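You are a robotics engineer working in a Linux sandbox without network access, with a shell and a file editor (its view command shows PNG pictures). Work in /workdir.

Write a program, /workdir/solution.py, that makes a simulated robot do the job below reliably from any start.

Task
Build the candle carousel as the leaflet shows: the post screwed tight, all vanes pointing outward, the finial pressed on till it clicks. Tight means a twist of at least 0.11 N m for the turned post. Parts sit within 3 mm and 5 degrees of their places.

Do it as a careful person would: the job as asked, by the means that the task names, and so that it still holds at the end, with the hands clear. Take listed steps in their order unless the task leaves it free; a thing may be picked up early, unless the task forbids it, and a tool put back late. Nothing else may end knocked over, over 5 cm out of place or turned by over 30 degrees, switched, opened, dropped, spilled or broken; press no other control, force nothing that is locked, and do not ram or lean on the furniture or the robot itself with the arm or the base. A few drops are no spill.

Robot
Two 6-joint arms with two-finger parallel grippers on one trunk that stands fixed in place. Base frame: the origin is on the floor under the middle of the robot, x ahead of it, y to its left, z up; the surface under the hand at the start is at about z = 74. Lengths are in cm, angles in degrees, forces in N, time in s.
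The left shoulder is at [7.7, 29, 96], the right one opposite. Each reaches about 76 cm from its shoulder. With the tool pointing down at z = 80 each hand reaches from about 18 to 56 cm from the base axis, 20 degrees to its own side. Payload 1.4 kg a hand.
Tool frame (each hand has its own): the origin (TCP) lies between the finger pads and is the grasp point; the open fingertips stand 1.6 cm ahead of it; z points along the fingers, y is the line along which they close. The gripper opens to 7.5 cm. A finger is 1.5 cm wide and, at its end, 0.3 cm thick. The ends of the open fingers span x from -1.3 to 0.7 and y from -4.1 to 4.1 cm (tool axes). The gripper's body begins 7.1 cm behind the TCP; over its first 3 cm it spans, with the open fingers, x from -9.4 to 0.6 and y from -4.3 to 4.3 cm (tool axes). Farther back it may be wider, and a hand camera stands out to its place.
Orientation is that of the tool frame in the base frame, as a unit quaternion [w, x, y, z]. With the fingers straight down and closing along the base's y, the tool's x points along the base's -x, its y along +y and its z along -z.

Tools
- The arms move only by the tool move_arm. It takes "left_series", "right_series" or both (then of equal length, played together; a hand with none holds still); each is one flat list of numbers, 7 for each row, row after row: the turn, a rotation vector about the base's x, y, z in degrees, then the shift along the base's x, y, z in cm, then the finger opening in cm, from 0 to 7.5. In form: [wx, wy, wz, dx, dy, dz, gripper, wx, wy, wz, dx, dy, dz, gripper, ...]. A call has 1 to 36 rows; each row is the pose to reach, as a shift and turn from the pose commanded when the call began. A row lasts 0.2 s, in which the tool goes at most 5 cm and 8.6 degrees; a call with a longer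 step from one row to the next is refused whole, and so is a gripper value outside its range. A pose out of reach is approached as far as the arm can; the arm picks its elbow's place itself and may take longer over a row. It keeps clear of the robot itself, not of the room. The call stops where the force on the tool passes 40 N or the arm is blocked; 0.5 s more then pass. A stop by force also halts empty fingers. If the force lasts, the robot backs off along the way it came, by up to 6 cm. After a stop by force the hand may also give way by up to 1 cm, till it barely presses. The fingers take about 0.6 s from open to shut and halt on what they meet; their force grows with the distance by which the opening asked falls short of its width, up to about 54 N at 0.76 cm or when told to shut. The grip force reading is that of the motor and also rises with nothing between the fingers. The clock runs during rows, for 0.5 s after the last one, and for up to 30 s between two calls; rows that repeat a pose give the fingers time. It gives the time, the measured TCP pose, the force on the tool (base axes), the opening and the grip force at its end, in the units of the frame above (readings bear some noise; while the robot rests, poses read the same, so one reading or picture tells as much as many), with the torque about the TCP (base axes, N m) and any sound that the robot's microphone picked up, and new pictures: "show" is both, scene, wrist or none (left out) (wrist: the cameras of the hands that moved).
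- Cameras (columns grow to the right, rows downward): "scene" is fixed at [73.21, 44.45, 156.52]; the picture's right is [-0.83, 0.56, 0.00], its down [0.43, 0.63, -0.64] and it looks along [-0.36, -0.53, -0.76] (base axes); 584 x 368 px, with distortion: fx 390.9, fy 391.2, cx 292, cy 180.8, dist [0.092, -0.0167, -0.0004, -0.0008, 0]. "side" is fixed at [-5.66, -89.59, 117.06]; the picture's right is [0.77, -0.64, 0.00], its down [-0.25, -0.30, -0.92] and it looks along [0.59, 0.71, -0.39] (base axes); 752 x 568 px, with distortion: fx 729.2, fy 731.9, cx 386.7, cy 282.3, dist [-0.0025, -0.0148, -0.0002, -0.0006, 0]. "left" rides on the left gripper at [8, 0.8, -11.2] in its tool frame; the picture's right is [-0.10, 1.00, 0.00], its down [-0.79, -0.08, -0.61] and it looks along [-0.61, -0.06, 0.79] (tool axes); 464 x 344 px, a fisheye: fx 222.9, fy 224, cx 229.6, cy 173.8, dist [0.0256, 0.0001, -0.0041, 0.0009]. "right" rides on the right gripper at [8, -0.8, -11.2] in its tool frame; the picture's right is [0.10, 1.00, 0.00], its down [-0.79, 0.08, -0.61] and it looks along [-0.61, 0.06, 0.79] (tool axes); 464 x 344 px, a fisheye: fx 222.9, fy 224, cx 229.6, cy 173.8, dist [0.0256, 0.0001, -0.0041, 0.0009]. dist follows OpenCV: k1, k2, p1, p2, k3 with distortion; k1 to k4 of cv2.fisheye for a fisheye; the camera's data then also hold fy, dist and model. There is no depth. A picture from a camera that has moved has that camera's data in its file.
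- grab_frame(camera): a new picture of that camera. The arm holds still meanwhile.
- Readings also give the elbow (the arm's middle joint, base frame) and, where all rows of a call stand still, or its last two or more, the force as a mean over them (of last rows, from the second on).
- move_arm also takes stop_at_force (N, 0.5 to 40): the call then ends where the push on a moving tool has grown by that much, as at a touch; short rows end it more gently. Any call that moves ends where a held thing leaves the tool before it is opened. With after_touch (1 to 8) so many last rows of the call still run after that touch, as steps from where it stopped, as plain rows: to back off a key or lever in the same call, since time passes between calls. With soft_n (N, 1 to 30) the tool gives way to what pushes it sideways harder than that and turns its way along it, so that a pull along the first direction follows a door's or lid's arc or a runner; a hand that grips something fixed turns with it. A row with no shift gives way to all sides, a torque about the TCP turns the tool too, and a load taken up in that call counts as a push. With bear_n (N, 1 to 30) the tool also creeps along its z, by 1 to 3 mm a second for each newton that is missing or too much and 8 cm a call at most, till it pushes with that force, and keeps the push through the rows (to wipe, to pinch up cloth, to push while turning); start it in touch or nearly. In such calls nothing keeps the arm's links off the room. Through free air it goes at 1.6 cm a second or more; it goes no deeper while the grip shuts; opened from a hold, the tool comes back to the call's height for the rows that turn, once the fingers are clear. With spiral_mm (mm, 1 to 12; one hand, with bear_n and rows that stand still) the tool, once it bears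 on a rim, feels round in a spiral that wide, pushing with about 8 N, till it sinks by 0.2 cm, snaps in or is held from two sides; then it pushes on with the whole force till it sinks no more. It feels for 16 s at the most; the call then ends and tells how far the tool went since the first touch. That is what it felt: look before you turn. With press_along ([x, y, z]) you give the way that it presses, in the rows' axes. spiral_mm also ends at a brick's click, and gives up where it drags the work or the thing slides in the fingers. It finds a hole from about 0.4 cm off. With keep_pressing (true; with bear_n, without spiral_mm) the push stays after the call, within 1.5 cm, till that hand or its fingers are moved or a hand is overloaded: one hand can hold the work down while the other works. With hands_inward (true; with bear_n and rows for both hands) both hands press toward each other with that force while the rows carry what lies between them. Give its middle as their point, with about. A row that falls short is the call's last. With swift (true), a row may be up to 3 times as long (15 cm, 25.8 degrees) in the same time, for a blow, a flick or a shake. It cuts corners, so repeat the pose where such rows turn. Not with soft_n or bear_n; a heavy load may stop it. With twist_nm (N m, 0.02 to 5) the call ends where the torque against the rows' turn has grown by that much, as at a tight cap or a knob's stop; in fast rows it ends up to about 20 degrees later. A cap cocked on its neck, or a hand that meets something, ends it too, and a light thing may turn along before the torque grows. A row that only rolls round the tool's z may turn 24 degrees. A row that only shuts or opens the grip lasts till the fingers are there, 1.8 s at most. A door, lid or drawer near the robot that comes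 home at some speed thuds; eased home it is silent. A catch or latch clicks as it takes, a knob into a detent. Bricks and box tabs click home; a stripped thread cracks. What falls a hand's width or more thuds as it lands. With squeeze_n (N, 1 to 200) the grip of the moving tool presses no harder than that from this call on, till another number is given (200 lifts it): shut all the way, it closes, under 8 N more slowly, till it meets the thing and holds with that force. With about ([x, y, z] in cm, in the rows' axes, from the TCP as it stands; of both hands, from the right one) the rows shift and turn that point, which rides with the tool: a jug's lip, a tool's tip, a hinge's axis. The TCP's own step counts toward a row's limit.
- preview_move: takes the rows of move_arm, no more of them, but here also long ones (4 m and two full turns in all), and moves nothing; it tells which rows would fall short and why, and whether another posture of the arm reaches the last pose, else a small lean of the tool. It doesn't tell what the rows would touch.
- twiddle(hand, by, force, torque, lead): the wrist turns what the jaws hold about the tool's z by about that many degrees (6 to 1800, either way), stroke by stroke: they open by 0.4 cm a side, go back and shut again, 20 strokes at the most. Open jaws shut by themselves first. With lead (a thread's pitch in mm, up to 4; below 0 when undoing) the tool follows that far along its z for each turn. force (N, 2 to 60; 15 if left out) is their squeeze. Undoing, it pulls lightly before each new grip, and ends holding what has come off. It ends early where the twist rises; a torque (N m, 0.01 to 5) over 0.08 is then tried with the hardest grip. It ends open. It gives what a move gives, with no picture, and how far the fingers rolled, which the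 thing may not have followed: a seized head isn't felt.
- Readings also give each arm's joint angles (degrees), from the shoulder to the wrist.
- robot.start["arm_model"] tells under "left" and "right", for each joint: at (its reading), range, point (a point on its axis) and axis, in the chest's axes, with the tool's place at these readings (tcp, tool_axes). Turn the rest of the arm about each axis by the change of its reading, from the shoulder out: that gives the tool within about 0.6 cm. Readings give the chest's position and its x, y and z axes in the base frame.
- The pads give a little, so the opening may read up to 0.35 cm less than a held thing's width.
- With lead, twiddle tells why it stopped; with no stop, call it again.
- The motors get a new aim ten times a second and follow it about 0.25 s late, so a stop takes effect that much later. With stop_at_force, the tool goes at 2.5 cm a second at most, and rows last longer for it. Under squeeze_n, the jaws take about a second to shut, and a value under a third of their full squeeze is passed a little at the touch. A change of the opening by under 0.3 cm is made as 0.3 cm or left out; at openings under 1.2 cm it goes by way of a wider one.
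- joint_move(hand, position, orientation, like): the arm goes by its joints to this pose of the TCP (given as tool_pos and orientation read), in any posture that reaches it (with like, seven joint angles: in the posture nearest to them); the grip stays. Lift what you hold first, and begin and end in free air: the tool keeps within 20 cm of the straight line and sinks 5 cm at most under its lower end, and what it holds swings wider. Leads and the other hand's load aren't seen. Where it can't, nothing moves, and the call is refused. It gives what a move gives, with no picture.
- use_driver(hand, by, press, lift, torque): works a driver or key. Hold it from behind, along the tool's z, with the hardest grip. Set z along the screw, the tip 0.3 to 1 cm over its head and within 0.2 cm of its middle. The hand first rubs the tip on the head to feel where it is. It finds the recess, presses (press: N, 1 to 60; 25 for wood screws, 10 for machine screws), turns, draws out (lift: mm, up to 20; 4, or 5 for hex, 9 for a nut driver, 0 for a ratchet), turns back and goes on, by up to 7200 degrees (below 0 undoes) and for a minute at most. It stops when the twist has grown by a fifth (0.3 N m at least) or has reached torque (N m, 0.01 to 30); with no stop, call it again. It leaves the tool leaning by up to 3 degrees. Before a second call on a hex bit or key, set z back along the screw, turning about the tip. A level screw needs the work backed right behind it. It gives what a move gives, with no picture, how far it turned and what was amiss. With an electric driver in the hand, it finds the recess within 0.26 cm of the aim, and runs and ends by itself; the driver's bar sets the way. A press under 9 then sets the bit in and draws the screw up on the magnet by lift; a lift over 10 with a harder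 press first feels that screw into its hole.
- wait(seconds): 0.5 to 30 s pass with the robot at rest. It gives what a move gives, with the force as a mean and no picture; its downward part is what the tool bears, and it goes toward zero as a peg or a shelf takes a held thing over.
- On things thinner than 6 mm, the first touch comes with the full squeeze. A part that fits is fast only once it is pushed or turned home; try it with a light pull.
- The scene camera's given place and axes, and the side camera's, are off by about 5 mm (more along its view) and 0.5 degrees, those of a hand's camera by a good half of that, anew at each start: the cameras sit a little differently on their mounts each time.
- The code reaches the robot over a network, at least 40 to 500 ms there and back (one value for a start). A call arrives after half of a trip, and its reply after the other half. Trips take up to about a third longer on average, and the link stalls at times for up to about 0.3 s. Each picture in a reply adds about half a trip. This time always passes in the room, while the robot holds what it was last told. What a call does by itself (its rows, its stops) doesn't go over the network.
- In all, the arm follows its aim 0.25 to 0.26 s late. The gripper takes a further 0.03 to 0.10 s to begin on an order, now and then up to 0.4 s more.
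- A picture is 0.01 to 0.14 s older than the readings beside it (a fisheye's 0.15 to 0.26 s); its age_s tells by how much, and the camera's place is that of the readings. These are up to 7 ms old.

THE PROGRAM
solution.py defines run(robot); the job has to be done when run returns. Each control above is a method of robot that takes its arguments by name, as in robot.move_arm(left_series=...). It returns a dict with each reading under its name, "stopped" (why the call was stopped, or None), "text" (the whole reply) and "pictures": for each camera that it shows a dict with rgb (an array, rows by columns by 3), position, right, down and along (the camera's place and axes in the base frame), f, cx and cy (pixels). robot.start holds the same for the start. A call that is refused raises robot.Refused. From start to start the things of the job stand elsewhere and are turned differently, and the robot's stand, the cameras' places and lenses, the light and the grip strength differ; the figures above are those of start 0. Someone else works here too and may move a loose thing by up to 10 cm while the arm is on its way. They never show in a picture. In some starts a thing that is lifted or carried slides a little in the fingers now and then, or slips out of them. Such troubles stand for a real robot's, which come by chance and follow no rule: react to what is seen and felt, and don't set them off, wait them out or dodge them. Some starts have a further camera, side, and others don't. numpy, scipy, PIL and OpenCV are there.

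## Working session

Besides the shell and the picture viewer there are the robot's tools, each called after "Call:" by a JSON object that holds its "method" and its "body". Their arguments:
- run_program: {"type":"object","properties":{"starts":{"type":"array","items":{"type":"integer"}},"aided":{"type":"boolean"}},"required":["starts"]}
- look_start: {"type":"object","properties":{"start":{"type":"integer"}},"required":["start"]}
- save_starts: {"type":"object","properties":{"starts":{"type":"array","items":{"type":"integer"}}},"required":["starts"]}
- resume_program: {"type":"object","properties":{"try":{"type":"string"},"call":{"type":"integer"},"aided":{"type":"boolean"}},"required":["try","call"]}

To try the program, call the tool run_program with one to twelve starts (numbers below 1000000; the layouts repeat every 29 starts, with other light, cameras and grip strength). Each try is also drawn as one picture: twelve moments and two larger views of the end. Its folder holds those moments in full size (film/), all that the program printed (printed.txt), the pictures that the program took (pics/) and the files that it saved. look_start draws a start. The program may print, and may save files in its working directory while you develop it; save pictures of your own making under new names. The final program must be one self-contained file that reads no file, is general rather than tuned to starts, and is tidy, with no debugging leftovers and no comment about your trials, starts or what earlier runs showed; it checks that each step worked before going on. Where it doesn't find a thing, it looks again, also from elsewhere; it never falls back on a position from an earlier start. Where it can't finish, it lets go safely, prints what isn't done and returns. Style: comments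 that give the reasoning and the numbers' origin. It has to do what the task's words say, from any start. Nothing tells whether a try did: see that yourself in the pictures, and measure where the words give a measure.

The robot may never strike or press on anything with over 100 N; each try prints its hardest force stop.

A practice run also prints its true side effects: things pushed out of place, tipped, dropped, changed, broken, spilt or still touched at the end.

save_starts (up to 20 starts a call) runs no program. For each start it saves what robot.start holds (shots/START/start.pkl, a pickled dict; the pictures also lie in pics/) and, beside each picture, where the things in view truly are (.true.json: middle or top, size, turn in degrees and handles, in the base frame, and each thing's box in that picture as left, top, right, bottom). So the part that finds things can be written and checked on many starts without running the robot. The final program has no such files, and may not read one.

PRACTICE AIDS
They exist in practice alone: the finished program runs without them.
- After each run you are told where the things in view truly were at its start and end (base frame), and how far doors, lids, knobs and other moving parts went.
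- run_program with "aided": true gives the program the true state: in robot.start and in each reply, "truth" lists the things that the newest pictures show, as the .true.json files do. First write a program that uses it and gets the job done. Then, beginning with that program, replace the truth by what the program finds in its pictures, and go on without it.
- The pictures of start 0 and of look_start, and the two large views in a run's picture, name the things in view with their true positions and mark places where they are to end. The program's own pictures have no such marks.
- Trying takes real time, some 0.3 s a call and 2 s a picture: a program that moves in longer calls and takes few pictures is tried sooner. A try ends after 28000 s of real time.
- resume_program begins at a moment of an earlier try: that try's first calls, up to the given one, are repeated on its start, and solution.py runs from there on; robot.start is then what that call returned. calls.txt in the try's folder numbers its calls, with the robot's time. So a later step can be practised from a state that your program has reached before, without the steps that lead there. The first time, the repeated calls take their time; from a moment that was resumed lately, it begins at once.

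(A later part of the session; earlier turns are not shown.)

```bash
cd /workdir && cp solution.py v/clean044.py && grep -nEi "truth|trial|\btries\b|earlier run|pickle|open\(|imwrite|debug|TODO|layout|start [0-9]|practice|seen in|measured in" solution.py | head -30; grep -n "print(" solution.py
```

```text
289:# A finger in cross sections: (z, its back's x, its thickness), measured in the hand cameras'
631:        self.tries = 0          # how often handling it has failed
1189:        share -= 0.4 * np.mean([is_mat(rgb) & seen for rgb, seen in peg])
1233:                tries = [Thing(kind, pose)]
1234:                if not missing(kind) or overlaps(tries[0], known + found) or not carving.allows(tries[0]):
1236:                shares = [settle(views, tries[0], [bench] + known + found)]
1237:                while kind in twins and len(tries) < 3 and shares[-1] == max(shares) > 0.25 and shares[-1] < 0.9:
1238:                    tries.append(Thing(kind, tries[-1].pose @ twins[kind]))
1239:                    shares.append(settle(views, tries[-1], [bench] + known + found))
1240:                best = tries[np.argmax(shares)]
1266:        self.tries = {}                     # for each kind, the failures with the one that was last lost
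1372:    def trim(self, arm, T, point=np.zeros(3), within=(0.6, 0.6, 1.0, 0.06, 0.06, 0.1), tries=4):
1376:        for attempt in range(tries + 1):
1379:            if np.abs(error).max() < 1 or attempt == tries:
1579:    mat = np.minimum(sum(seen & is_mat(rgb) for rgb, seen in looks) / 2, 1).reshape(len(xs), len(ys))
1708:                thing.tries = self.tries.pop(thing.kind, 0)
1822:            tries = []
1828:                    tries.append((covered.mean(), T))
1829:            covered, T = max(tries, key=lambda pair: pair[0])
1954:            lies = ROCKED if part.kind == "finial" and part.tries % 2 else LIES[part.kind]
1966:                worth = np.where(slack > 0, worth + self.random.uniform(0, part.tries, len(points)), -np.inf)
2019:        for anyhow, slews in product((False, True)[:1 + (part.tries > 0 and part.kind != "base")], askew):
2024:            total += self.random.uniform(0, 1.5 * part.tries, total.shape)      # after a failure, try another way
2267:# Should the pictures mislead, the later tries go a little to each side, by just over a peg's play.
2461:            self.trim(arm, tools(stroke[0]), within=(2, 2, 3, 0.15, 0.15, 0.2), tries=1)
2488:        cost += 3 * grasps.cost[upright] + self.random.uniform(0, finial.tries, cost.shape)
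2544:            part = min(in_the_way, key=lambda t: (t.tries, -t.middle[2]))
2602:        near = [t for t in self.loose() if t.in_hand is None and t.tries < 3 and norm((t.middle - self.site)[:2]) < 32]
2650:        """Look what is built over from all sides. A part that isn't seen in its place counts as loose
2680:            self.last_seen, self.tries[part.kind] = part.middle, part.tries
2790:                print("Setback:", error)
2818:        return print("The carousel is built.")
2821:    print(f"Gave up because {failure}. Not done: {', '.join(undone) or 'the last check'}.")
```

```bash
cd /workdir && cat src/90_job.py
```

```text
# ---------------------------------------------------------------------------------------------
# The job, in the leaflet's order.
# ---------------------------------------------------------------------------------------------

ORDER = ("post", "socket", "taper", "hub", "vane", "finial")


class Job(Fitter):
    base_set = post_tight = holes_known = checked = False
    unsure = False      # whether what is built has to be looked over before going on
    current = None      # the part in work
    blocked = None      # a part that no hand could get at

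    def choose_site(self):
        """Between the racks, where both hands reach and one can stand upright over the post."""
        points = moved(self.bench.pose, box(np.arange(7, 22, 0.5), np.arange(-12, 12, 0.5), (0,)))
        points = points[self.bench.solids().clearance(spheres(points + UP)[:, None], 15) > 10.3]
        near, far = np.sort(cdist(points[:, :2], [(6, 30), (6, -30)])).T
        overhang = np.maximum(10.5 - moved(inverse(self.bench.pose), points)[:, 0], 0)
        cost = np.maximum(near - 42, 0) + 0.15 * np.abs(far - 44) + 0.3 * overhang + np.maximum(33 - points[:, 0], 0)
        self.site = points[np.argmin(cost)]

    def seats_at_site(self, kind):
        """The poses in which a part of this kind may come to sit, before the base is there."""
        hub = BASE_TOP + POST_SHOULDER
        seat = {"base": shift(), "post": shift(z=BASE_TOP), "socket": BASE_HOLES @ shift(z=-DISH),
                "taper": BASE_HOLES @ shift(z=CUP_FLOOR - DISH), "hub": shift(z=hub), "vane": shift(z=hub) @ HUB_HOLES,
                "finial": shift(z=hub + HUB_BOSS)}[kind]
        return shift(*self.site) @ (seat[..., None, :, :] @ ROUND).reshape(-1, 4, 4)

    def set_base(self):
        """Clear the site, and bring the base there by its stud."""
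        self.current, seats = self.the("base"), self.seats_at_site("base")
        in_the_way = [t for t in self.parts if t.kind != "base"
                      and norm((moved(t.pose, t.shape.marks) - self.site)[:, :2]).min() < 12]
        if in_the_way and self.current.in_hand is None:
            part = min(in_the_way, key=lambda t: (t.tries, -t.middle[2]))
            return self.move_aside(part, self.seats_at_site(part.kind))
        self.put_down(self.fetch(self.current, seats, LIFT), seats)
        self.base_set = True

    def find_holes(self):
        """The base may have turned along as the post came tight."""
        base = self.the("base")
        points, known = moved(base.pose, circle(norm(BASE_HOLES[0, :2, 3]), BASE_TOP + 0.1, 12)), np.zeros((12, 3, 3))
        eyes = [arm for arm in self.arms if self.viewpoint(arm, points, known, (16, 26), self.the("post").solids())]
        if not eyes:
            raise Failed("no view of the base's holes")
        self.look(eyes, {base: STANDING})
        turn_to_holes(self.views, base)
        self.expect(eyes, {base: STANDING / 2})
        self.holes_known = True

    def places(self, kind, turns=ROUND):
        """The free places for a part of this kind, each as a host and a seat in that."""
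        host, height = {"post": ("base", BASE_TOP + THREAD), "socket": ("base", -DISH), "taper": ("socket", CUP_FLOOR),
                        "hub": ("post", POST_SHOULDER), "vane": ("hub", 0), "finial": ("hub", HUB_BOSS)}[kind]
        hosts = [t for t in self.built() if t.kind == host]
        if kind in ("socket", "vane"):
            holes = [(t, hole) for t in hosts for hole in self.free_holes(t)]
        else:
            holes = [(t, np.eye(4)) for t in hosts if not any(p.host is t and p.kind == kind for p in self.parts)]
        turns = turns[:1] if kind == "vane" else turns
        return [(t, hole @ shift(z=height) @ turned) for t, hole in holes for turned in turns]

    def fit(self, part):
        self.current, rise = part, ENTRY[part.kind] + HOVER

        def poses():
            return np.array([host.pose @ seat for host, seat in self.places(part.kind)])

        if part.kind == "vane":
            arm = self.fetch(part, self.the("hub").pose @ ROUND @ HUB_HOLES[0], rise, self.spin_for)
        else:
            arm = self.fetch(part, poses(), rise)
        host, seat = self.places(part.kind)[self.best_of(arm, poses(), rise)]
        self.clicked = False
        self.enter(arm, host, seat)
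        for push in (9, 15) * (part.kind == "finial"):
            if not self.clicked:
                self.sink(arm, host, seat, push)
        self.leave(arm, host, seat)

    def tighten(self, post):
        self.current, post.anchor = post, None
        self.screw(post)
        if post.seat[2, 3] > BASE_TOP + 0.8 * THREAD:
            raise Failed("the post is stiff before it is down")
        post.seat = post.anchor = shift(z=BASE_TOP)
        carry_along(self.parts)
        self.post_tight = True

    def hemmed_in(self):
        """The loose parts that would be hard to get at under the vanes."""
        near = [t for t in self.loose() if t.in_hand is None and t.tries < 3 and norm((t.middle - self.site)[:2]) < 32]
        return [t for t in near if self.picks(t, more=[self.wheel_to_come(t)]).min() > self.picks(t).min() + HOP]

    # ----- checking, and getting over mishaps -----

    def built(self):
        return [t for t in self.parts if t.line()[-1].kind == "base"]

    def turns(self):
        """Guesses at the turn of the base and hub: their holes on dark spots, which leaves 4 or 6 ways."""
        guesses = []
        for thing in (t for t in self.built() if t.kind in ("base", "hub")):
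            probe = Thing(thing.kind, thing.pose)
            turn_to_holes(self.views, probe)
            name, pose = ("seat", inverse(thing.host.pose) @ probe.pose) if thing.host else ("pose", probe.pose)
            guesses += [[(thing, name, pose @ turn(Z, yaw))] for yaw in range(0, 360, 60 if thing.host else 90)]
        return guesses

    def find_base(self):
        """The base has been moved; what is fitted to it has gone along."""
        base = self.the("base")
        was = base.pose
        base.pose = shift(z=-TABLE) @ was       # out of the way of the search
        carry_along(self.parts)
        self.parts.remove(base)
        try:
            self.recover(was[:3, 3])
            was = self.the("base").pose
            self.parts.remove(self.the("base"))
        finally:
            base.pose = was
            self.parts.append(base)
            carry_along(self.parts)
        if self.the("post").host:
            self.site = base.pose[:3, 3]
        self.base_set &= norm(base.pose[:3, 3] - self.site) < 2 and base.tilt < 1

    def find_seated(self):
        """A part that is missing may sit in its place after all."""
        for kind in ORDER:
            for host, seat in self.places(kind, ROUND[:1]) * (kind in self.missing()):
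                part = Thing(kind, host.pose @ seat)
                share = settle(self.views, part, self.things())
                trace("seated?", kind, round(share, 2), numbers(inverse(host.pose @ seat) @ part.pose))
                if share > 0.5 and norm((part.pose - host.pose @ seat)[:3, 3]) < 0.4 and kind in self.missing():
                    part.host, part.seat = host, inverse(host.pose) @ part.pose
                    self.parts.append(part)

    def inspect(self):
        """Look what is built over from all sides. A part that isn't seen in its place counts as loose
        again, if it is found elsewhere."""
        for _ in range(2):
            built, self.views = self.built(), []
            points = np.vstack([moved(t.pose, spread(t.shape.halo, 12 if t.kind == "base" else 3)) for t in built])
            self.sweep(points, np.zeros((len(points), 3, 3)), 3, (18, 30))
            if not self.views:
                raise Failed("no view of the carousel")
            for _ in range(2):
                shares = self.match(self.views, {t: t.doubt for t in built}, (9, 6, 4, 3, 2), self.turns())
            trace("inspect", [(t.kind, shares[t] and round(shares[t], 2)) for t in built])
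            if not below(shares[self.the("base")], 0.45):
                break
            self.find_base()
        gone = [t for t in built if any(below(shares[h], ABSENT) for h in t.line()
                                        if h.kind != "base" and not (h.kind == "post" and self.post_tight))]
        self.parts = [t for t in self.parts if t not in gone]
        self.find_seated()
        with suppress(Failed):
            self.recover(self.the("base").middle if gone else self.last_seen)
        for thing in gone:
            if thing.kind in self.missing() and thing.host in self.parts + gone:
                self.parts.append(thing)
        self.unsure = False

    def forget(self, part):
        """A part isn't where it was thought to be."""
        if part.host or part.kind == "base":
            self.unsure = True
        elif part in self.parts:
            self.parts.remove(part)
            self.last_seen, self.tries[part.kind] = part.middle, part.tries

    def regroup(self, failure):
        """Get the hands out of what they were doing, and note what has to be found again."""
        part, lost = self.current, failure.part if isinstance(failure, Lost) else None
        self.current = None
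        if part is not None:
            part.tries += 1
        if lost is not None and lost.in_hand is None:
            self.forget(lost)
        self.holes_known &= any(t.kind == "socket" and t.host for t in self.parts)
        self.unsure |= self.base_set and any(norm((a.pose[:3, 3] - self.site)[:2]) < 13 for a in self.arms)
        for arm in self.arms:
            held = arm.held
            if held is not None:
                self.shut(arm, GRASPS[held.kind].squeeze)
                if arm.gap < EMPTY:
                    held.in_hand = held.anchor = arm.held = None
                    if held.kind == "base":
                        held.pose = frame(held.pose[:3, 0], UP, np.r_[held.pose[:2, 3], TABLE])
                    self.forget(held)
                elif held is lost or held.tries % 2 == 0 or not self.base_set or not GRASPS[held.kind].fits[arm.grasp]:
                    arm.grasp_spoilt = held.kind != "base"
            with suppress(Failed):
                if arm.held is not None:
                    self.retreat(arm, LIFT * UP)
                elif arm.grip == 0 or self.obstacles(arm).clearance(carried(arm.pose, hand_spheres(arm.gap))) < 0.8:
                    self.let_go(arm, arm.gap + 1.2 * (arm.grip == 0))
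        if isinstance(failure, Blocked):
            self.blocked = failure.part

    def unblock(self, part):
        """If loose parts close by keep the hands from a part, move away the one that does so most."""
        points = spheres(moved(part.pose, part.shape.marks))
        near = sorted((t for t in self.loose() if t is not part and t.solids().clearance(points, 15) < 14),
                      key=lambda t: t.solids().clearance(points, 15) + 3 * t.tries)

        def ways(without):
            slews = (0,) if part.tilt < 20 else (0, 30, -30)
            return sum(np.isfinite(self.picks(part, slew, without)).sum() for slew in slews)

        if near and ways(near) > ways([]):
            neighbour = max(near[:4], key=lambda t: ways([t]) / (1 + 9 * t.tries))
            self.move_aside(neighbour, self.seats_at_site(neighbour.kind))

    # ----- the whole -----

    def loose(self):
        return [t for kind in ORDER for t in self.parts if t.kind == kind and not t.host]

    def step(self):
        """Do the next thing that isn't done. Tells whether there was one."""
        self.current, loose = None, self.loose()
        spoilt = [arm for arm in self.arms if arm.held is not None and arm.grasp_spoilt]
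        adrift = [arm for arm in self.arms if arm.adrift]
        if adrift:      # the joint move was refused where it stood
            with suppress(Failed):
                self.rest(adrift[0])
            self.renew_aim(adrift[0])
            if adrift[0].adrift:
                raise Failed(f"the {adrift[0].name} arm's commanded pose is unknown")
        elif self.site is None:
            self.survey()
            self.choose_site()
        elif self.unsure and self.the("base").in_hand is None:
            self.inspect()
        elif self.missing():
            self.unsure = self.base_set     # should it not be found on the bench, it may be on the carousel
            self.recover(self.last_seen)
            self.unsure = False
        elif spoilt:
            self.current = spoilt[0].held
            self.put_down(spoilt[0])
        elif self.blocked:
            part, self.blocked = self.blocked, None
            self.unblock(part)
        elif not self.base_set:
            self.set_base()
        elif self.the("post").host and not self.post_tight:
            self.tighten(self.the("post"))
        elif self.post_tight and not self.holes_known:
            self.find_holes()
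        elif loose and loose[0].kind == "vane" and not self.wheel() and (hemmed_in := self.hemmed_in()):
            self.move_aside(hemmed_in[0], self.seats_at_site(hemmed_in[0].kind))
        elif loose:     # of its kind: one in a hand or on the carousel, else the least troublesome, else the topmost
            self.fit(min((t for t in loose if t.kind == loose[0].kind), key=lambda t: (
                t.in_hand is None, t.tries - 2 * (norm((t.middle - self.site)[:2]) < 10), -t.middle[2])))
        elif not self.clicked:
            self.current = self.the("finial")
            self.press(self.current)
        elif not self.checked:
            self.inspect()
            self.checked = not self.loose()
        else:
            return False
        return True

    def work(self):
        """Go through the steps. Returns None when all is done, else the failure that ended it."""
        failure, failures = None, []
        for _ in range(200):    # a job without setbacks has about 30 steps
            try:
                if failure:
                    self.regroup(failure)
                    failure = None
                if not self.step():
                    return None
                save_step(self)
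            except Exception as error:      # whatever it was, the way on is to look again
                failure = error
                failures.append(str(error))
                print("Setback:", error)
                trace_failure(self, error)
                if len(failures) >= 40 or failures[-8:].count(str(error)) >= (4 if self.missing() else 7):
                    return error
        return Failed("the steps led in a circle")

    def stand_clear(self):
        """Put down whatever is held, and take both hands away."""
        with suppress(Exception):
            self.regroup(None)
        for arm in self.arms:
            if arm.held is not None and arm.held.kind != "base":
                with suppress(Exception):
                    self.put_down(arm)
            if arm.held is not None:
                with suppress(Exception):
                    self.glide(arm, shift(z=TABLE - moved(arm.held.pose, arm.held.shape.points)[:, 2].min()) @ arm.pose)
                with suppress(Exception):
                    self.let_go(arm, arm.gap + 1.5)
        for arm in self.arms * 2:       # twice, as one may be in the other's way
            with suppress(Exception):
                self.rest(arm)


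def run(robot):
    job = Job(robot)
    failure = job.work()
    job.stand_clear()
    if failure is None:
        return print("The carousel is built.")
    undone = [t.kind for t in job.loose()] + job.missing()
    undone += ["screwing the post tight"] * (not job.post_tight) + ["the finial's click"] * (not job.clicked)
    print(f"Gave up because {failure}. Not done: {', '.join(undone) or 'the last check'}.")
```

Call:
{"method": "run_program", "body": {"starts": [203,205,207,209,211,213,215,217,219,221,223,225]}}

```text
start 203: the program ran to its end; ended at 1971 s after 983 calls; force stops 0; side effects: none; picture: runs/045_start203/film.png
truly, at the start (base frame, cm): round carousel base middle [52.4, -12.8, 75.5], turned -4.0 degrees; brass candle socket middle [62.7, 5.5, 75.6], turned 167.0 degrees; small red taper middle [45.4, 28.8, 78.0], turned -90.0 degrees; brass candle socket middle [30.1, -2.5, 75.6], turned 57.0 degrees; small red taper middle [45.4, 21.6, 78.0], turned -90.0 degrees; brass candle socket middle [40.7, 13.4, 75.6], turned -101.0 degrees; small red taper middle [45.4, 14.4, 78.0], turned -90.0 degrees; brass candle socket middle [30.1, -10.2, 75.6], turned 79.0 degrees; small red taper middle [45.4, 7.2, 78.0], turned -90.0 degrees; vane hub middle [53.3, -29.1, 76.4], turned -92.0 degrees; wooden vane middle [34.6, -17.0, 75.3], turned 81.0 degrees; wooden vane middle [33.6, -53.1, 75.8], turned -33.0 degrees; wooden vane middle [45.7, -45.8, 75.3], turned 100.0 degrees; wooden vane middle [29.6, -32.0, 75.3], turned -76.0 degrees; wooden vane middle [58.4, -42.2, 75.3], turned -62.0 degrees; wooden vane middle [54.3, -58.1, 75.3], turned 164.0 degrees
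truly, at the end (base frame, cm): round carousel base middle [35.8, -5.8, 75.5], turned -3.0 degrees; brass candle socket middle [31.0, -0.5, 76.3], turned 118.0 degrees; small red taper middle [31.0, -0.6, 79.6], turned -123.0 degrees; brass candle socket middle [30.5, -10.6, 76.3], turned -65.0 degrees; small red taper middle [41.2, -1.0, 79.6], turned -139.0 degrees; brass candle socket middle [41.2, -1.0, 76.3], turned -95.0 degrees; small red taper middle [40.6, -11.3, 79.6], turned -33.0 degrees; brass candle socket middle [40.6, -11.2, 76.3], turned -129.0 degrees; small red taper middle [30.4, -10.6, 79.6], turned 131.0 degrees; vane hub middle [35.8, -5.8, 92.4], turned -141.0 degrees; wooden vane middle [42.3, -8.3, 92.1], turned -21.0 degrees; wooden vane middle [30.4, -10.2, 92.1], turned -141.0 degrees; wooden vane middle [29.3, -3.3, 92.1], turned 159.0 degrees; wooden vane middle [36.9, -12.7, 92.1], turned -81.0 degrees; wooden vane middle [34.7, 1.1, 92.1], turned 99.0 degrees; wooden vane middle [41.2, -1.4, 92.1], turned 39.0 degrees
Setback: the right arm was stopped: stopped in row 6 (right hand): the held thing left the tool; the commanded pose is now the measured one
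Setback: the vane is not where it was
The carousel is built.

start 205: the program ran to its end; ended at 1793 s after 999 calls; force stops 0; side effects: none; picture: runs/045_start205/film.png
truly, at the start (base frame, cm): round carousel base middle [49.4, -2.4, 75.5], turned -71.0 degrees; brass candle socket middle [52.7, 31.7, 75.6], turned 67.0 degrees; small red taper middle [45.4, 33.8, 78.0], turned -90.0 degrees; brass candle socket middle [50.7, 23.1, 75.6], turned 43.0 degrees; small red taper middle [45.4, 26.6, 78.0], turned -90.0 degrees; brass candle socket middle [28.6, 35.1, 75.6], turned 101.0 degrees; small red taper middle [45.4, 19.4, 78.0], turned -90.0 degrees; brass candle socket middle [32.8, 4.4, 75.6], turned 163.0 degrees; small red taper middle [45.4, 12.2, 78.0], turned -90.0 degrees; vane hub middle [57.2, -29.8, 76.4], turned 168.0 degrees; wooden vane middle [44.3, -23.2, 75.3], turned 35.0 degrees; wooden vane middle [29.8, -21.8, 75.3], turned 58.0 degrees; wooden vane middle [28.8, -10.2, 75.3], turned 149.0 degrees; wooden vane middle [46.4, -45.6, 75.3], turned 8.0 degrees; wooden vane middle [44.0, -36.9, 75.3], turned -153.0 degrees; wooden vane middle [62.4, -47.6, 75.3], turned -140.0 degrees
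truly, at the end (base frame, cm): round carousel base middle [36.2, -1.5, 75.5], turned -68.0 degrees; brass candle socket middle [33.4, -8.1, 76.3], turned -179.0 degrees; small red taper middle [33.4, -8.1, 79.6], turned 38.0 degrees; brass candle socket middle [39.1, 5.1, 76.3], turned 0.0 degrees; small red taper middle [39.1, 5.2, 79.6], turned -143.0 degrees; brass candle socket middle [42.8, -4.3, 76.3], turned 123.0 degrees; small red taper middle [29.6, 1.4, 79.6], turned 81.0 degrees; brass candle socket middle [29.6, 1.4, 76.3], turned -105.0 degrees; small red taper middle [42.8, -4.3, 79.6], turned -99.0 degrees; vane hub middle [36.2, -1.5, 92.4], turned 110.0 degrees; wooden vane middle [33.7, 5.1, 92.1], turned 110.0 degrees; wooden vane middle [38.5, -8.0, 92.1], turned -70.0 degrees; wooden vane middle [31.7, -6.8, 92.1], turned -130.0 degrees; wooden vane middle [29.3, -0.3, 92.1], turned 170.0 degrees; wooden vane middle [40.6, 3.9, 92.1], turned 50.0 degrees; wooden vane middle [43.0, -2.7, 92.1], turned -10.0 degrees
Setback: the left arm was stopped: out of reach
The carousel is built.

start 207: the program ran to its end; ended at 1808 s after 1045 calls; force stops 0; side effects: none; picture: runs/045_start207/film.png
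truly, at the start (base frame, cm): round carousel base middle [54.3, 4.8, 75.5], turned 24.0 degrees; brass candle socket middle [37.6, 23.3, 75.7], turned 11.0 degrees; small red taper middle [50.4, 43.8, 78.0], turned -90.0 degrees; brass candle socket middle [34.8, 50.2, 75.6], turned -40.0 degrees; small red taper middle [50.4, 36.6, 78.0], turned -90.0 degrees; brass candle socket middle [70.0, 40.4, 75.6], turned -117.0 degrees; small red taper middle [50.4, 29.4, 78.0], turned -90.0 degrees; brass candle socket middle [71.1, 19.8, 75.6], turned -78.0 degrees; small red taper middle [50.4, 22.2, 78.0], turned -90.0 degrees; vane hub middle [59.0, -16.3, 76.4], turned -81.0 degrees; wooden vane middle [45.2, -11.5, 76.4], turned 0.0 degrees; wooden vane middle [34.5, -12.9, 75.3], turned 103.0 degrees; wooden vane middle [34.7, 5.8, 75.3], turned 31.0 degrees; wooden vane middle [43.3, -44.5, 75.3], turned -30.0 degrees; wooden vane middle [58.5, -38.1, 75.3], turned -48.0 degrees; wooden vane middle [34.3, -26.0, 75.3], turned 86.0 degrees
truly, at the end (base frame, cm): round carousel base middle [41.3, 7.2, 75.5], turned -24.0 degrees; brass candle socket middle [38.8, 14.0, 76.3], turned 68.0 degrees; small red taper middle [48.0, 9.8, 79.6], turned -129.0 degrees; brass candle socket middle [48.0, 9.8, 76.3], turned -70.0 degrees; small red taper middle [38.8, 14.0, 79.6], turned -113.0 degrees; brass candle socket middle [43.9, 0.5, 76.3], turned -85.0 degrees; small red taper middle [34.6, 4.6, 79.6], turned 83.0 degrees; brass candle socket middle [34.6, 4.6, 76.3], turned -27.0 degrees; small red taper middle [43.9, 0.4, 79.6], turned 86.0 degrees; vane hub middle [41.3, 7.2, 92.4], turned 50.0 degrees; wooden vane middle [45.8, 12.6, 92.1], turned 50.0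 degrees; wooden vane middle [43.7, 0.7, 92.1], turned -70.0 degrees; wooden vane middle [36.9, 1.9, 92.1], turned -130.0 degrees; wooden vane middle [39.0, 13.8, 92.1], turned 110.0 degrees; wooden vane middle [48.2, 6.0, 92.1], turned -10.0 degrees; wooden vane middle [34.5, 8.4, 92.1], turned 170.0 degrees
The carousel is built.

start 209: the program ran to its end; ended at 2266 s after 1204 calls; force stops 0; side effects: none; picture: runs/045_start209/film.png
truly, at the start (base frame, cm): round carousel base middle [55.4, -6.2, 75.5], turned 171.0 degrees; brass candle socket middle [36.5, 33.2, 75.6], turned -140.0 degrees; small red taper middle [50.4, 28.8, 78.0], turned -90.0 degrees; brass candle socket middle [33.7, 21.1, 75.6], turned -49.0 degrees; small red taper middle [50.4, 21.6, 78.0], turned -90.0 degrees; brass candle socket middle [35.9, 13.6, 75.6], turned 141.0 degrees; small red taper middle [50.4, 14.4, 78.0], turned -90.0 degrees; brass candle socket middle [34.7, 5.4, 75.6], turned -84.0 degrees; small red taper middle [50.4, 7.2, 78.0], turned -90.0 degrees; vane hub middle [60.7, -27.8, 76.4], turned 2.0 degrees; wooden vane middle [35.3, -22.5, 75.3], turned -166.0 degrees; wooden vane middle [48.8, -27.0, 75.3], turned 130.0 degrees; wooden vane middle [34.1, -41.8, 75.3], turned -119.0 degrees; wooden vane middle [35.7, -5.7, 75.3], turned 58.0 degrees; wooden vane middle [38.9, -58.4, 75.3], turned 115.0 degrees; wooden vane middle [50.0, -45.7, 75.3], turned 64.0 degrees
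truly, at the end (base frame, cm): round carousel base middle [40.0, -6.3, 75.5], turned -176.0 degrees; brass candle socket middle [44.7, -0.9, 76.3], turned 153.0 degrees; small red taper middle [44.7, -0.9, 79.6], turned -112.0 degrees; brass candle socket middle [45.4, -11.1, 76.3], turned -18.0 degrees; small red taper middle [35.2, -11.7, 79.6], turned 35.0 degrees; brass candle socket middle [34.6, -1.6, 76.3], turned 129.0 degrees; small red taper middle [34.7, -1.6, 79.6], turned -70.0 degrees; brass candle socket middle [35.2, -11.7, 76.3], turned -118.0 degrees; small red taper middle [45.4, -11.0, 79.6], turned -71.0 degrees; vane hub middle [40.0, -6.3, 92.4], turned 136.0 degrees; wooden vane middle [46.7, -4.4, 92.1], turned 16.0 degrees; wooden vane middle [33.3, -8.2, 92.1], turned -164.0 degrees; wooden vane middle [38.3, -13.1, 92.1], turned -104.0 degrees; wooden vane middle [45.0, -11.2, 92.1], turned -44.0 degrees; wooden vane middle [35.1, -1.5, 92.1], turned 136.0 degrees; wooden vane middle [41.7, 0.4, 92.1], turned 76.0 degrees
Setback: the socket is not where it was
Setback: the vane could not be turned the right way
The carousel is built.

start 211: the program ran to its end; ended at 2291 s after 1268 calls; force stops 0; side effects: none; picture: runs/045_start211/film.png
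truly, at the start (base frame, cm): round carousel base middle [66.9, 26.3, 75.5], turned -5.0 degrees; brass candle socket middle [40.4, 14.7, 75.6], turned 141.0 degrees; small red taper middle [50.4, 43.8, 78.0], turned -90.0 degrees; brass candle socket middle [37.6, 37.5, 75.7], turned -100.0 degrees; small red taper middle [50.4, 36.6, 78.0], turned -90.0 degrees; brass candle socket middle [35.2, 45.3, 75.6], turned 138.0 degrees; small red taper middle [50.4, 29.4, 78.0], turned -90.0 degrees; brass candle socket middle [68.3, 41.1, 75.6], turned -54.0 degrees; small red taper middle [50.4, 22.2, 78.0], turned -90.0 degrees; vane hub middle [55.0, 1.5, 76.4], turned -171.0 degrees; wooden vane middle [41.5, 0.9, 75.3], turned -22.0 degrees; wooden vane middle [61.2, -14.0, 75.3], turned 160.0 degrees; wooden vane middle [45.2, -21.9, 76.4], turned 0.0 degrees; wooden vane middle [35.3, -27.4, 75.3], turned -66.0 degrees; wooden vane middle [55.3, -32.8, 75.3], turned -126.0 degrees; wooden vane middle [35.1, -15.5, 75.3], turned -134.0 degrees
truly, at the end (base frame, cm): round carousel base middle [40.2, 7.3, 75.5], turned -81.0 degrees; brass candle socket middle [46.0, 3.2, 76.3], turned 126.0 degrees; small red taper middle [44.4, 13.1, 79.6], turned 174.0 degrees; brass candle socket middle [44.4, 13.1, 76.3], turned -129.0 degrees; small red taper middle [36.0, 1.4, 79.6], turned 98.0 degrees; brass candle socket middle [34.3, 11.5, 76.3], turned 92.0 degrees; small red taper middle [34.3, 11.6, 79.6], turned -111.0 degrees; brass candle socket middle [36.0, 1.4, 76.3], turned -62.0 degrees; small red taper middle [46.0, 3.2, 79.6], turned -141.0 degrees; vane hub middle [40.1, 7.3, 92.4], turned 98.0 degrees; wooden vane middle [33.7, 10.0, 92.1],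 turned 158.0 degrees; wooden vane middle [45.6, 11.6, 92.1], turned 38.0 degrees; wooden vane middle [41.0, 0.4, 92.1], turned -82.0 degrees; wooden vane middle [34.6, 3.1, 92.1], turned -142.0 degrees; wooden vane middle [46.6, 4.7, 92.1], turned -22.0 degrees; wooden vane middle [39.2, 14.2, 92.1], turned 98.0 degrees
Setback: the vane did not find its hole
The carousel is built.

start 213: the program ran to its end; ended at 2051 s after 993 calls; force stops 0; side effects: none; picture: runs/045_start213/film.png
truly, at the start (base frame, cm): round carousel base middle [49.4, -2.6, 75.5], turned -107.0 degrees; brass candle socket middle [65.5, 31.9, 75.6], turned 43.0 degrees; small red taper middle [55.4, 33.8, 78.0], turned -90.0 degrees; brass candle socket middle [41.9, 42.8, 75.6], turned -115.0 degrees; small red taper middle [55.4, 26.6, 78.0], turned -90.0 degrees; brass candle socket middle [66.2, 20.8, 75.6], turned -111.0 degrees; small red taper middle [55.4, 19.4, 78.0], turned -90.0 degrees; brass candle socket middle [49.9, 13.7, 75.8], turned -145.0 degrees; small red taper middle [55.4, 12.2, 78.0], turned -90.0 degrees; vane hub middle [64.4, -53.8, 76.4], turned 176.0 degrees; wooden vane middle [40.8, -49.8, 75.3], turned -86.0 degrees; wooden vane middle [37.6, -24.3, 75.3], turned 73.0 degrees; wooden vane middle [57.4, -26.7, 75.3], turned -84.0 degrees; wooden vane middle [50.2, -37.1, 76.4], turned 0.0 degrees; wooden vane middle [62.7, -28.7, 75.3], turned 101.0 degrees; wooden vane middle [50.8, -58.1, 75.3], turned -151.0 degrees
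truly, at the end (base frame, cm): round carousel base middle [42.1, -9.4, 75.5], turned -98.0 degrees; brass candle socket middle [46.4, -15.2, 76.3], turned 35.0 degrees; small red taper middle [47.8, -5.1, 79.6], turned -145.0 degrees; brass candle socket middle [47.9, -5.1, 76.3], turned -163.0 degrees; small red taper middle [36.3, -13.7, 79.6], turned -83.0 degrees; brass candle socket middle [36.3, -13.7, 76.3], turned -85.0 degrees; small red taper middle [37.8, -3.6, 79.6], turned -83.0 degrees; brass candle socket middle [37.8, -3.6, 76.3], turned 174.0 degrees; small red taper middle [46.4, -15.1, 79.6], turned -53.0 degrees; vane hub middle [42.1, -9.3, 92.4], turned 110.0 degrees; wooden vane middle [35.2, -8.1, 92.1], turned 170.0 degrees; wooden vane middle [46.6, -4.0, 92.1], turned 50.0 degrees; wooden vane middle [48.9, -10.6, 92.1], turned -10.0 degrees; wooden vane middle [37.6, -14.6, 92.1], turned -130.0 degrees; wooden vane middle [39.7, -2.8, 92.1], turned 110.0 degrees; wooden vane middle [44.4, -15.9, 92.1], turned -70.0 degrees
The carousel is built.

start 215: the program ran to its end; ended at 2440 s after 1269 calls; force stops 0; side effects: none; picture: runs/045_start215/film.png
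truly, at the start (base frame, cm): round carousel base middle [59.1, -0.5, 75.5], turned -90.0 degrees; brass candle socket middle [63.9, 30.8, 75.6], turned -136.0 degrees; small red taper middle [55.4, 33.8, 78.0], turned -90.0 degrees; brass candle socket middle [63.0, 18.2, 75.6], turned 41.0 degrees; small red taper middle [55.4, 26.6, 78.0], turned -90.0 degrees; brass candle socket middle [38.5, 19.0, 75.6], turned -17.0 degrees; small red taper middle [55.4, 19.4, 78.0], turned -90.0 degrees; brass candle socket middle [49.8, 33.8, 75.8], turned 65.0 degrees; small red taper middle [55.4, 12.2, 78.0], turned -90.0 degrees; vane hub middle [62.9, -23.7, 76.4], turned -77.0 degrees; wooden vane middle [43.9, -14.0, 75.3], turned 12.0 degrees; wooden vane middle [41.0, -40.9, 75.3], turned -119.0 degrees; wooden vane middle [43.0, -27.3, 75.0], turned -98.0 degrees; wooden vane middle [49.3, -40.1, 75.2], turned 88.0 degrees; wooden vane middle [66.7, -43.6, 75.3], turned -16.0 degrees; wooden vane middle [47.7, -52.7, 75.3], turned 129.0 degrees
truly, at the end (base frame, cm): round carousel base middle [41.9, -9.4, 75.5], turned -132.0 degrees; brass candle socket middle [42.2, -16.7, 76.3], turned -71.0 degrees; small red taper middle [41.6, -2.2, 79.6], turned -132.0 degrees; brass candle socket middle [49.1, -9.2, 76.3], turned -35.0 degrees; small red taper middle [49.1, -9.2, 79.6], turned -148.0 degrees; brass candle socket middle [34.7, -9.7, 76.3], turned 171.0 degrees; small red taper middle [34.7, -9.7, 79.6], turned -88.0 degrees; brass candle socket middle [41.6, -2.2, 76.3], turned -15.0 degrees; small red taper middle [42.2, -16.7, 79.6], turned -42.0 degrees; vane hub middle [41.9, -9.4, 92.4], turned -133.0 degrees; wooden vane middle [46.6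, -4.3, 92.1], turned 47.0 degrees; wooden vane middle [39.8, -2.7, 92.1], turned 107.0 degrees; wooden vane middle [37.1, -14.4, 92.1], turned -133.0 degrees; wooden vane middle [43.9, -16.0, 92.1], turned -73.0 degrees; wooden vane middle [48.6, -11.0, 92.1], turned -13.0 degrees; wooden vane middle [35.1, -7.8, 92.1], turned 167.0 degrees
Setback: no way was found to take the vane
Setback: no way was found to take the vane
Setback: the vane is not where it was
Setback: the finial lies otherwise than it seemed
Setback: the post is not where it was
The carousel is built.

start 217: the program ran to its end; ended at 2287 s after 1180 calls; force stops 0; side effects: none; picture: runs/045_start217/film.png
truly, at the start (base frame, cm): round carousel base middle [61.1, 0.0, 75.5], turned -85.0 degrees; brass candle socket middle [40.8, 50.0, 75.6], turned 70.0 degrees; small red taper middle [55.4, 38.8, 78.0], turned -90.0 degrees; brass candle socket middle [64.2, 37.8, 75.6], turned -100.0 degrees; small red taper middle [55.4, 31.6, 78.0], turned -90.0 degrees; brass candle socket middle [76.7, 23.8, 75.6], turned -54.0 degrees; small red taper middle [55.4, 24.4, 78.0], turned -90.0 degrees; brass candle socket middle [40.4, 16.5, 75.6], turned -38.0 degrees; small red taper middle [55.4, 17.2, 78.0], turned -90.0 degrees; vane hub middle [67.1, -19.0, 76.4], turned -33.0 degrees; wooden vane middle [38.6, -8.8, 75.3], turned -109.0 degrees; wooden vane middle [63.9, -49.9, 75.3], turned -91.0 degrees; wooden vane middle [37.9, -28.7, 75.3], turned 101.0 degrees; wooden vane middle [41.1, -53.0, 75.3], turned -170.0 degrees; wooden vane middle [53.4, -48.0, 75.3], turned -27.0 degrees; wooden vane middle [59.0, -36.8, 75.3], turned 138.0 degrees
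truly, at the end (base frame, cm): round carousel base middle [41.9, -5.2, 75.5], turned -36.0 degrees; brass candle socket middle [34.7, -6.2, 76.3], turned -162.0 degrees; small red taper middle [34.7, -6.2, 79.6], turned 38.0 degrees; brass candle socket middle [48.9, -4.0, 76.3], turned 173.0 degrees; small red taper middle [43.0, -12.3, 79.6], turned -36.0 degrees; brass candle socket middle [43.0, -12.3, 76.3], turned -97.0 degrees; small red taper middle [48.9, -4.0, 79.6], turned -158.0 degrees; brass candle socket middle [40.8, 1.9, 76.3], turned -25.0 degrees; small red taper middle [40.8, 1.9, 79.6], turned -110.0 degrees; vane hub middle [41.9, -5.1, 92.4], turned 157.0 degrees; wooden vane middle [42.7, -12.0, 92.1], turned -83.0 degrees; wooden vane middle [36.3, -9.3, 92.1], turned -143.0 degrees; wooden vane middle [41.0, 1.8, 92.1], turned 97.0 degrees; wooden vane middle [47.4, -0.9, 92.1], turned 37.0 degrees; wooden vane middle [35.5, -2.4, 92.1], turned 157.0 degrees; wooden vane middle [48.3, -7.9, 92.1], turned -23.0 degrees
Setback: the vane lies otherwise than it seemed
Setback: the vane is not where it was
Setback: no way was found to take the vane
The carousel is built.

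start 219: the program ran to its end; ended at 1882 s after 1022 calls; force stops 0; side effects: none; picture: runs/045_start219/film.png
truly, at the start (base frame, cm): round carousel base middle [54.0, -5.7, 75.5], turned -90.0 degrees; brass candle socket middle [64.5, 13.7, 75.6], turned -5.0 degrees; small red taper middle [50.4, 33.8, 78.0], turned -90.0 degrees; brass candle socket middle [33.2, 29.4, 75.6], turned -10.0 degrees; small red taper middle [50.4, 26.6, 78.0], turned -90.0 degrees; brass candle socket middle [65.5, 39.7, 75.6], turned -31.0 degrees; small red taper middle [50.4, 19.4, 78.0], turned -90.0 degrees; brass candle socket middle [34.8, 9.8, 75.6], turned 138.0 degrees; small red taper middle [50.4, 12.2, 78.0], turned -90.0 degrees; vane hub middle [60.3, -21.4, 76.4], turned 89.0 degrees; wooden vane middle [61.5, -31.0, 75.3], turned -8.0 degrees; wooden vane middle [34.9, -3.9, 75.3], turned 88.0 degrees; wooden vane middle [34.4, -17.1, 75.3], turned 52.0 degrees; wooden vane middle [51.0, -43.9, 75.3], turned -163.0 degrees; wooden vane middle [63.5, -42.5, 75.3], turned -70.0 degrees; wooden vane middle [49.5, -54.6, 75.3], turned 43.0 degrees
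truly, at the end (base frame, cm): round carousel base middle [39.6, -5.6, 75.5], turned -122.0 degrees; brass candle socket middle [32.6, -7.1, 76.3], turned 1.0 degrees; small red taper middle [32.6, -7.1, 79.6], turned 57.0 degrees; brass candle socket middle [38.0, 1.5, 76.3], turned -4.0 degrees; small red taper middle [46.7, -4.0, 79.6], turned -137.0 degrees; brass candle socket middle [46.7, -4.0, 76.3], turned -75.0 degrees; small red taper middle [38.1, 1.5, 79.6], turned -106.0 degrees; brass candle socket middle [41.2, -12.6, 76.3], turned 146.0 degrees; small red taper middle [41.1, -12.5, 79.6], turned -16.0 degrees; vane hub middle [39.6, -5.5, 92.4], turned -78.0 degrees; wooden vane middle [41.1, -12.3, 92.1], turned -78.0 degrees; wooden vane middle [44.8, -0.9, 92.1], turned 42.0 degrees; wooden vane middle [38.1, 1.3, 92.1], turned 102.0 degrees; wooden vane middle [34.4, -10.2, 92.1], turned -138.0 degrees; wooden vane middle [46.2, -7.7, 92.1], turned -18.0 degrees; wooden vane middle [33.0, -3.4, 92.1], turned 162.0 degrees
Setback: the right arm was stopped: stopped in row 7 (right hand): the held thing left the tool; the commanded pose is now the measured one
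The carousel is built.

start 221: the program ran to its end; ended at 2366 s after 1076 calls; force stops 0; side effects: none; picture: runs/045_start221/film.png
truly, at the start (base frame, cm): round carousel base middle [56.7, -16.6, 75.5], turned -93.0 degrees; brass candle socket middle [32.6, 32.7, 75.6], turned -41.0 degrees; small red taper middle [50.4, 23.8, 78.0], turned -90.0 degrees; brass candle socket middle [42.6, 32.1, 75.6], turned -78.0 degrees; small red taper middle [50.4, 16.6, 78.0], turned -90.0 degrees; brass candle socket middle [38.3, -5.8, 75.6], turned -27.0 degrees; small red taper middle [50.4, 9.4, 78.0], turned -90.0 degrees; brass candle socket middle [62.7, 7.6, 75.6], turned -113.0 degrees; small red taper middle [50.4, 2.2, 78.0], turned -90.0 degrees; vane hub middle [35.1, -20.4, 76.4], turned 156.0 degrees; wooden vane middle [49.8, -57.6, 75.3], turned -69.0 degrees; wooden vane middle [47.5, -69.5, 75.3], turned -58.0 degrees; wooden vane middle [37.3, -44.7, 75.8], turned -38.0 degrees; wooden vane middle [57.4, -53.4, 75.3], turned 120.0 degrees; wooden vane middle [61.2, -40.3, 75.3], turned -146.0 degrees; wooden vane middle [47.9, -44.8, 75.3], turned 51.0 degrees
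truly, at the end (base frame, cm): round carousel base middle [40.0, -11.1, 75.5], turned -84.0 degrees; brass candle socket middle [35.6, -16.8, 76.3], turned -24.0 degrees; small red taper middle [35.6, -16.8, 79.6], turned -63.0 degrees; brass candle socket middle [44.5, -5.5, 76.3], turned -95.0 degrees; small red taper middle [45.7, -15.6, 79.6], turned -54.0 degrees; brass candle socket middle [45.7, -15.6, 76.3], turned -68.0 degrees; small red taper middle [34.4, -6.6, 79.6], turned -69.0 degrees; brass candle socket middle [34.5, -6.6, 76.3], turned -95.0 degrees; small red taper middle [44.5, -5.6, 79.6], turned -127.0 degrees; vane hub middle [40.1, -11.1, 92.4], turned 40.0 degrees; wooden vane middle [34.7, -15.6, 92.1], turned -140.0 degrees; wooden vane middle [46.6, -13.4, 92.1], turned -20.0 degrees; wooden vane middle [45.4, -6.6, 92.1], turned 40.0 degrees; wooden vane middle [33.5, -8.8, 92.1], turned 160.0 degrees; wooden vane middle [38.8, -4.3, 92.1], turned 100.0 degrees; wooden vane middle [41.3, -17.9, 92.1], turned -80.0 degrees
Setback: the base is not where it was
Setback: the vane is not where it was
The carousel is built.

start 223: the program ran to its end; ended at 1845 s after 963 calls; force stops 0; side effects: none; picture: runs/045_start223/film.png
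truly, at the start (base frame, cm): round carousel base middle [47.4, -4.4, 75.5], turned -98.0 degrees; brass candle socket middle [66.3, 27.7, 75.6], turned 168.0 degrees; small red taper middle [50.4, 33.8, 78.0], turned -90.0 degrees; brass candle socket middle [69.4, 7.0, 75.6], turned -34.0 degrees; small red taper middle [50.4, 26.6, 78.0], turned -90.0 degrees; brass candle socket middle [32.4, -2.5, 75.6], turned 59.0 degrees; small red taper middle [50.4, 19.4, 78.0], turned -90.0 degrees; brass candle socket middle [58.4, 25.0, 75.6], turned 118.0 degrees; small red taper middle [50.4, 12.2, 78.0], turned -90.0 degrees; vane hub middle [61.3, -27.3, 76.4], turned 13.0 degrees; wooden vane middle [63.0, -42.4, 75.3], turned -113.0 degrees; wooden vane middle [45.2, -26.7, 76.4], turned 0.0 degrees; wooden vane middle [48.9, -31.6, 75.3], turned 9.0 degrees; wooden vane middle [46.7, -47.3, 75.3], turned -119.0 degrees; wooden vane middle [34.3, -27.5, 75.3], turned 105.0 degrees; wooden vane middle [34.5, -48.2, 75.3], turned -178.0 degrees
truly, at the end (base frame, cm): round carousel base middle [40.6, -6.5, 75.5], turned -99.0 degrees; brass candle socket middle [46.4, -2.2, 76.3], turned 135.0 degrees; small red taper middle [34.8, -10.7, 79.6], turned -84.0 degrees; brass candle socket middle [34.8, -10.7, 76.3], turned -43.0 degrees; small red taper middle [36.3, -0.7, 79.6], turned -129.0 degrees; brass candle socket middle [44.8, -12.3, 76.3], turned 79.0 degrees; small red taper middle [46.5, -2.2, 79.6], turned -114.0 degrees; brass candle socket middle [36.3, -0.7, 76.3], turned 86.0 degrees; small red taper middle [44.9, -12.3, 79.6], turned -10.0 degrees; vane hub middle [40.6, -6.5, 92.4], turned 180.0 degrees; wooden vane middle [44.0, -12.5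, 92.1], turned -60.0 degrees; wooden vane middle [33.6, -6.5, 92.1], turned 180.0 degrees; wooden vane middle [37.1, -0.5, 92.1], turned 120.0 degrees; wooden vane middle [37.1, -12.5, 92.1], turned -120.0 degrees; wooden vane middle [44.0, -0.5, 92.1], turned 60.0 degrees; wooden vane middle [47.5, -6.5, 92.1], turned 0.0 degrees
Setback: the vane lies otherwise than it seemed
The carousel is built.

start 225: the program ran to its end; ended at 2002 s after 1126 calls; force stops 0; side effects: none; picture: runs/045_start225/film.png
truly, at the start (base frame, cm): round carousel base middle [47.9, -13.8, 75.5], turned -97.0 degrees; brass candle socket middle [62.1, 16.2, 75.6], turned -46.0 degrees; small red taper middle [45.4, 23.8, 78.0], turned -90.0 degrees; brass candle socket middle [57.7, 4.9, 75.6], turned -3.0 degrees; small red taper middle [45.4, 16.6, 78.0], turned -90.0 degrees; brass candle socket middle [64.3, -8.7, 75.6], turned -137.0 degrees; small red taper middle [45.4, 9.4, 78.0], turned -90.0 degrees; brass candle socket middle [30.1, 10.5, 75.6], turned -2.0 degrees; small red taper middle [45.4, 2.2, 78.0], turned -90.0 degrees; vane hub middle [59.9, -34.4, 76.4], turned 0.0 degrees; wooden vane middle [30.3, -52.7, 75.3], turned -103.0 degrees; wooden vane middle [30.6, -30.3, 75.3], turned -46.0 degrees; wooden vane middle [29.8, -9.9, 75.3], turned 32.0 degrees; wooden vane middle [59.5, -55.5, 75.3], turned 5.0 degrees; wooden vane middle [41.7, -55.5, 75.3], turned -92.0 degrees; wooden vane middle [59.2, -48.4, 75.3], turned -4.0 degrees
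truly, at the end (base frame, cm): round carousel base middle [36.1, -10.8, 75.5], turned -95.0 degrees; brass candle socket middle [31.4, -5.4, 76.3], turned -54.0 degrees; small red taper middle [30.6, -15.4, 79.6], turned 99.0 degrees; brass candle socket middle [41.6, -6.1, 76.3], turned -70.0 degrees; small red taper middle [31.4, -5.4, 79.6], turned -79.0 degrees; brass candle socket middle [30.6, -15.5, 76.3], turned -81.0 degrees; small red taper middle [41.6, -6.0, 79.6], turned -139.0 degrees; brass candle socket middle [40.8, -16.2, 76.3], turned 27.0 degrees; small red taper middle [40.8, -16.2, 79.6], turned -33.0 degrees; vane hub middle [36.1, -10.7, 92.4], turned -79.0 degrees; wooden vane middle [29.5, -8.5, 92.1], turned 161.0 degrees; wooden vane middle [41.3, -6.2, 92.1], turned 41.0 degrees; wooden vane middle [37.4, -17.6, 92.1], turned -79.0 degrees; wooden vane middle [42.6, -13.0, 92.1], turned -19.0 degrees; wooden vane middle [30.8, -15.3, 92.1], turned -139.0 degrees; wooden vane middle [34.7, -3.9, 92.1], turned 101.0 degrees
The carousel is built.
```

```bash
cd /workdir; ls runs/045_start203 runs/045_start203/film; ls runs/045_start203/pics | tail -8; for d in runs/045_*; do echo $d $(grep -ci "snap" $d/calls.txt) $(grep -ciE "thud|crack|leant" $d/calls.txt); done; head -c 1500 runs/045_start203/calls.txt; cat pm.py; cat t103.py
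```

```text
runs/045_start203:
calls.txt
film
film.png
pics
printed.txt
solution.py

runs/045_start203/film:
00_0s.png
01_43s.png
02_110s.png
03_196s.png
04_330s.png
05_470s.png
06_718s.png
07_992s.png
08_1221s.png
09_1428s.png
10_1761s.png
11_1971s.png
989_right.json
989_right.png
995_left.json
995_left.png
996_right.json
996_right.png
998_right.json
998_right.png
runs/045_start203 0 0
runs/045_start205 0 0
runs/045_start207 0 0
runs/045_start209 0 0
runs/045_start211 0 0
runs/045_start213 0 0
runs/045_start215 0 0
runs/045_start217 0 0
runs/045_start219 0 0
runs/045_start221 0 0
runs/045_start223 0 0
runs/045_start225 0 0
1 3.5 s move_arm
2 6.2 s move_arm
3 9.9 s move_arm
4 10.1 s grab_frame
5 14.2 s move_arm
6 14.4 s grab_frame
7 20.1 s move_arm
8 20.3 s grab_frame
9 28.4 s move_arm
10 28.6 s grab_frame
11 35.9 s move_arm
12 36.1 s grab_frame
13 43.0 s move_arm
14 43.2 s grab_frame
15 47.5 s move_arm
16 47.7 s grab_frame
17 54.2 s move_arm
18 54.5 s grab_frame
19 61.7 s move_arm
20 61.9 s grab_frame
21 66.2 s move_arm
22 66.4 s grab_frame
23 71.9 s move_arm
24 72.1 s grab_frame
25 77.8 s move_arm
26 78.1 s grab_frame
27 81.2 s move_arm
28 81.3 s grab_frame
29 88.9 s move_arm
30 89.1 s grab_frame
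31 94.6 s move_arm
32 94.8 s grab_frame
33 103.0 s move_arm
34 104.3 s move_arm
35 104.5 s grab_frame
36 110.0 s move_arm
37 110.2 s grab_frame
38 114.9 s move_arm
39 115.1 s grab_frame
40 119.8 s move_arm
41 120.0 s grab_frame
42 125.7 s move_arm
43 125.9 s grab_frame
44 130.8 s move_arm
45 131.1 s grab_frame
46 137.0 s move_arm
47 137.2 s grab_frame
48 165.9 s move_arm
49 166.1 s grab_frame
50 168.2 s move_arm
51 168.4 s grab_frame
52 170.3 s move_arm
53 172.2 s move_arm
54 173.5 s move_arm
55 175.6 s move_arm
56 175.8 s grab_frame
57 178.3 s move_arm
58 179.2 s joint_move
59 180.5 s move_arm
60 181.8 s move_arm
61 183.3 s move_arm
62 185.6 s move_arm
63 189.3 s move_arm
64 189.5 s grab_frame
65 195.7 s move_arm
66 195.9 s grab_frame
67 202.1 s move_arm
68 202.3 s grab_frame
69 206.2 s move_arm
70 206.4 s grab_frame
71 209.8 s move_arm
72 210.0 s grab_frame
73 214.7 s move_arm
74 214.9 s grab_frame
import cv2,numpy as np,glob,sys,os
run,lo,hi=sys.argv[1].split(':'); d=f'/workdir/runs/{run}/pics/'
fs=[f for f in sorted((os.path.basename(f) for f in glob.glob(d+'*.png')),key=lambda f:int(f.split('_')[0])) if int(lo)<=int(f.split('_')[0])<=int(hi)]
print(fs); ims=[]
for f in fs[:16]:
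    im=cv2.resize(cv2.imread(d+f),(464,344)); cv2.putText(im,f,(2,14),0,.5,(0,255,255),1); ims.append(im)
while len(ims)%4: ims.append(ims[0]*0)
cv2.imwrite('/workdir/v/a.png',np.vstack([np.hstack(ims[i:i+4]) for i in range(0,len(ims),4)]))
from lab import *
import glob,sys
ims=[]
for d in sorted(glob.glob(f'runs/{sys.argv[1]}_start*')):
    c=undump(d+'/end.pkl'); f=c.the('finial'); sc=Solids.join(t.solids() for t in c.things())
    v=max(c.views,key=lambda v:support([v],f,sc)[1]*np.sin(np.radians(angle(f.middle-v.pose[:3,3],UP)))**2)
    im=crop(v,f,c.things(),5,250,False,f.pose[:3,3]); cv2.putText(im,d[-3:]+' %.2f'%f.seat[2,3],(3,14),0,.5,(255,255,0),1); ims.append(im)
sheet(ims,6)
```

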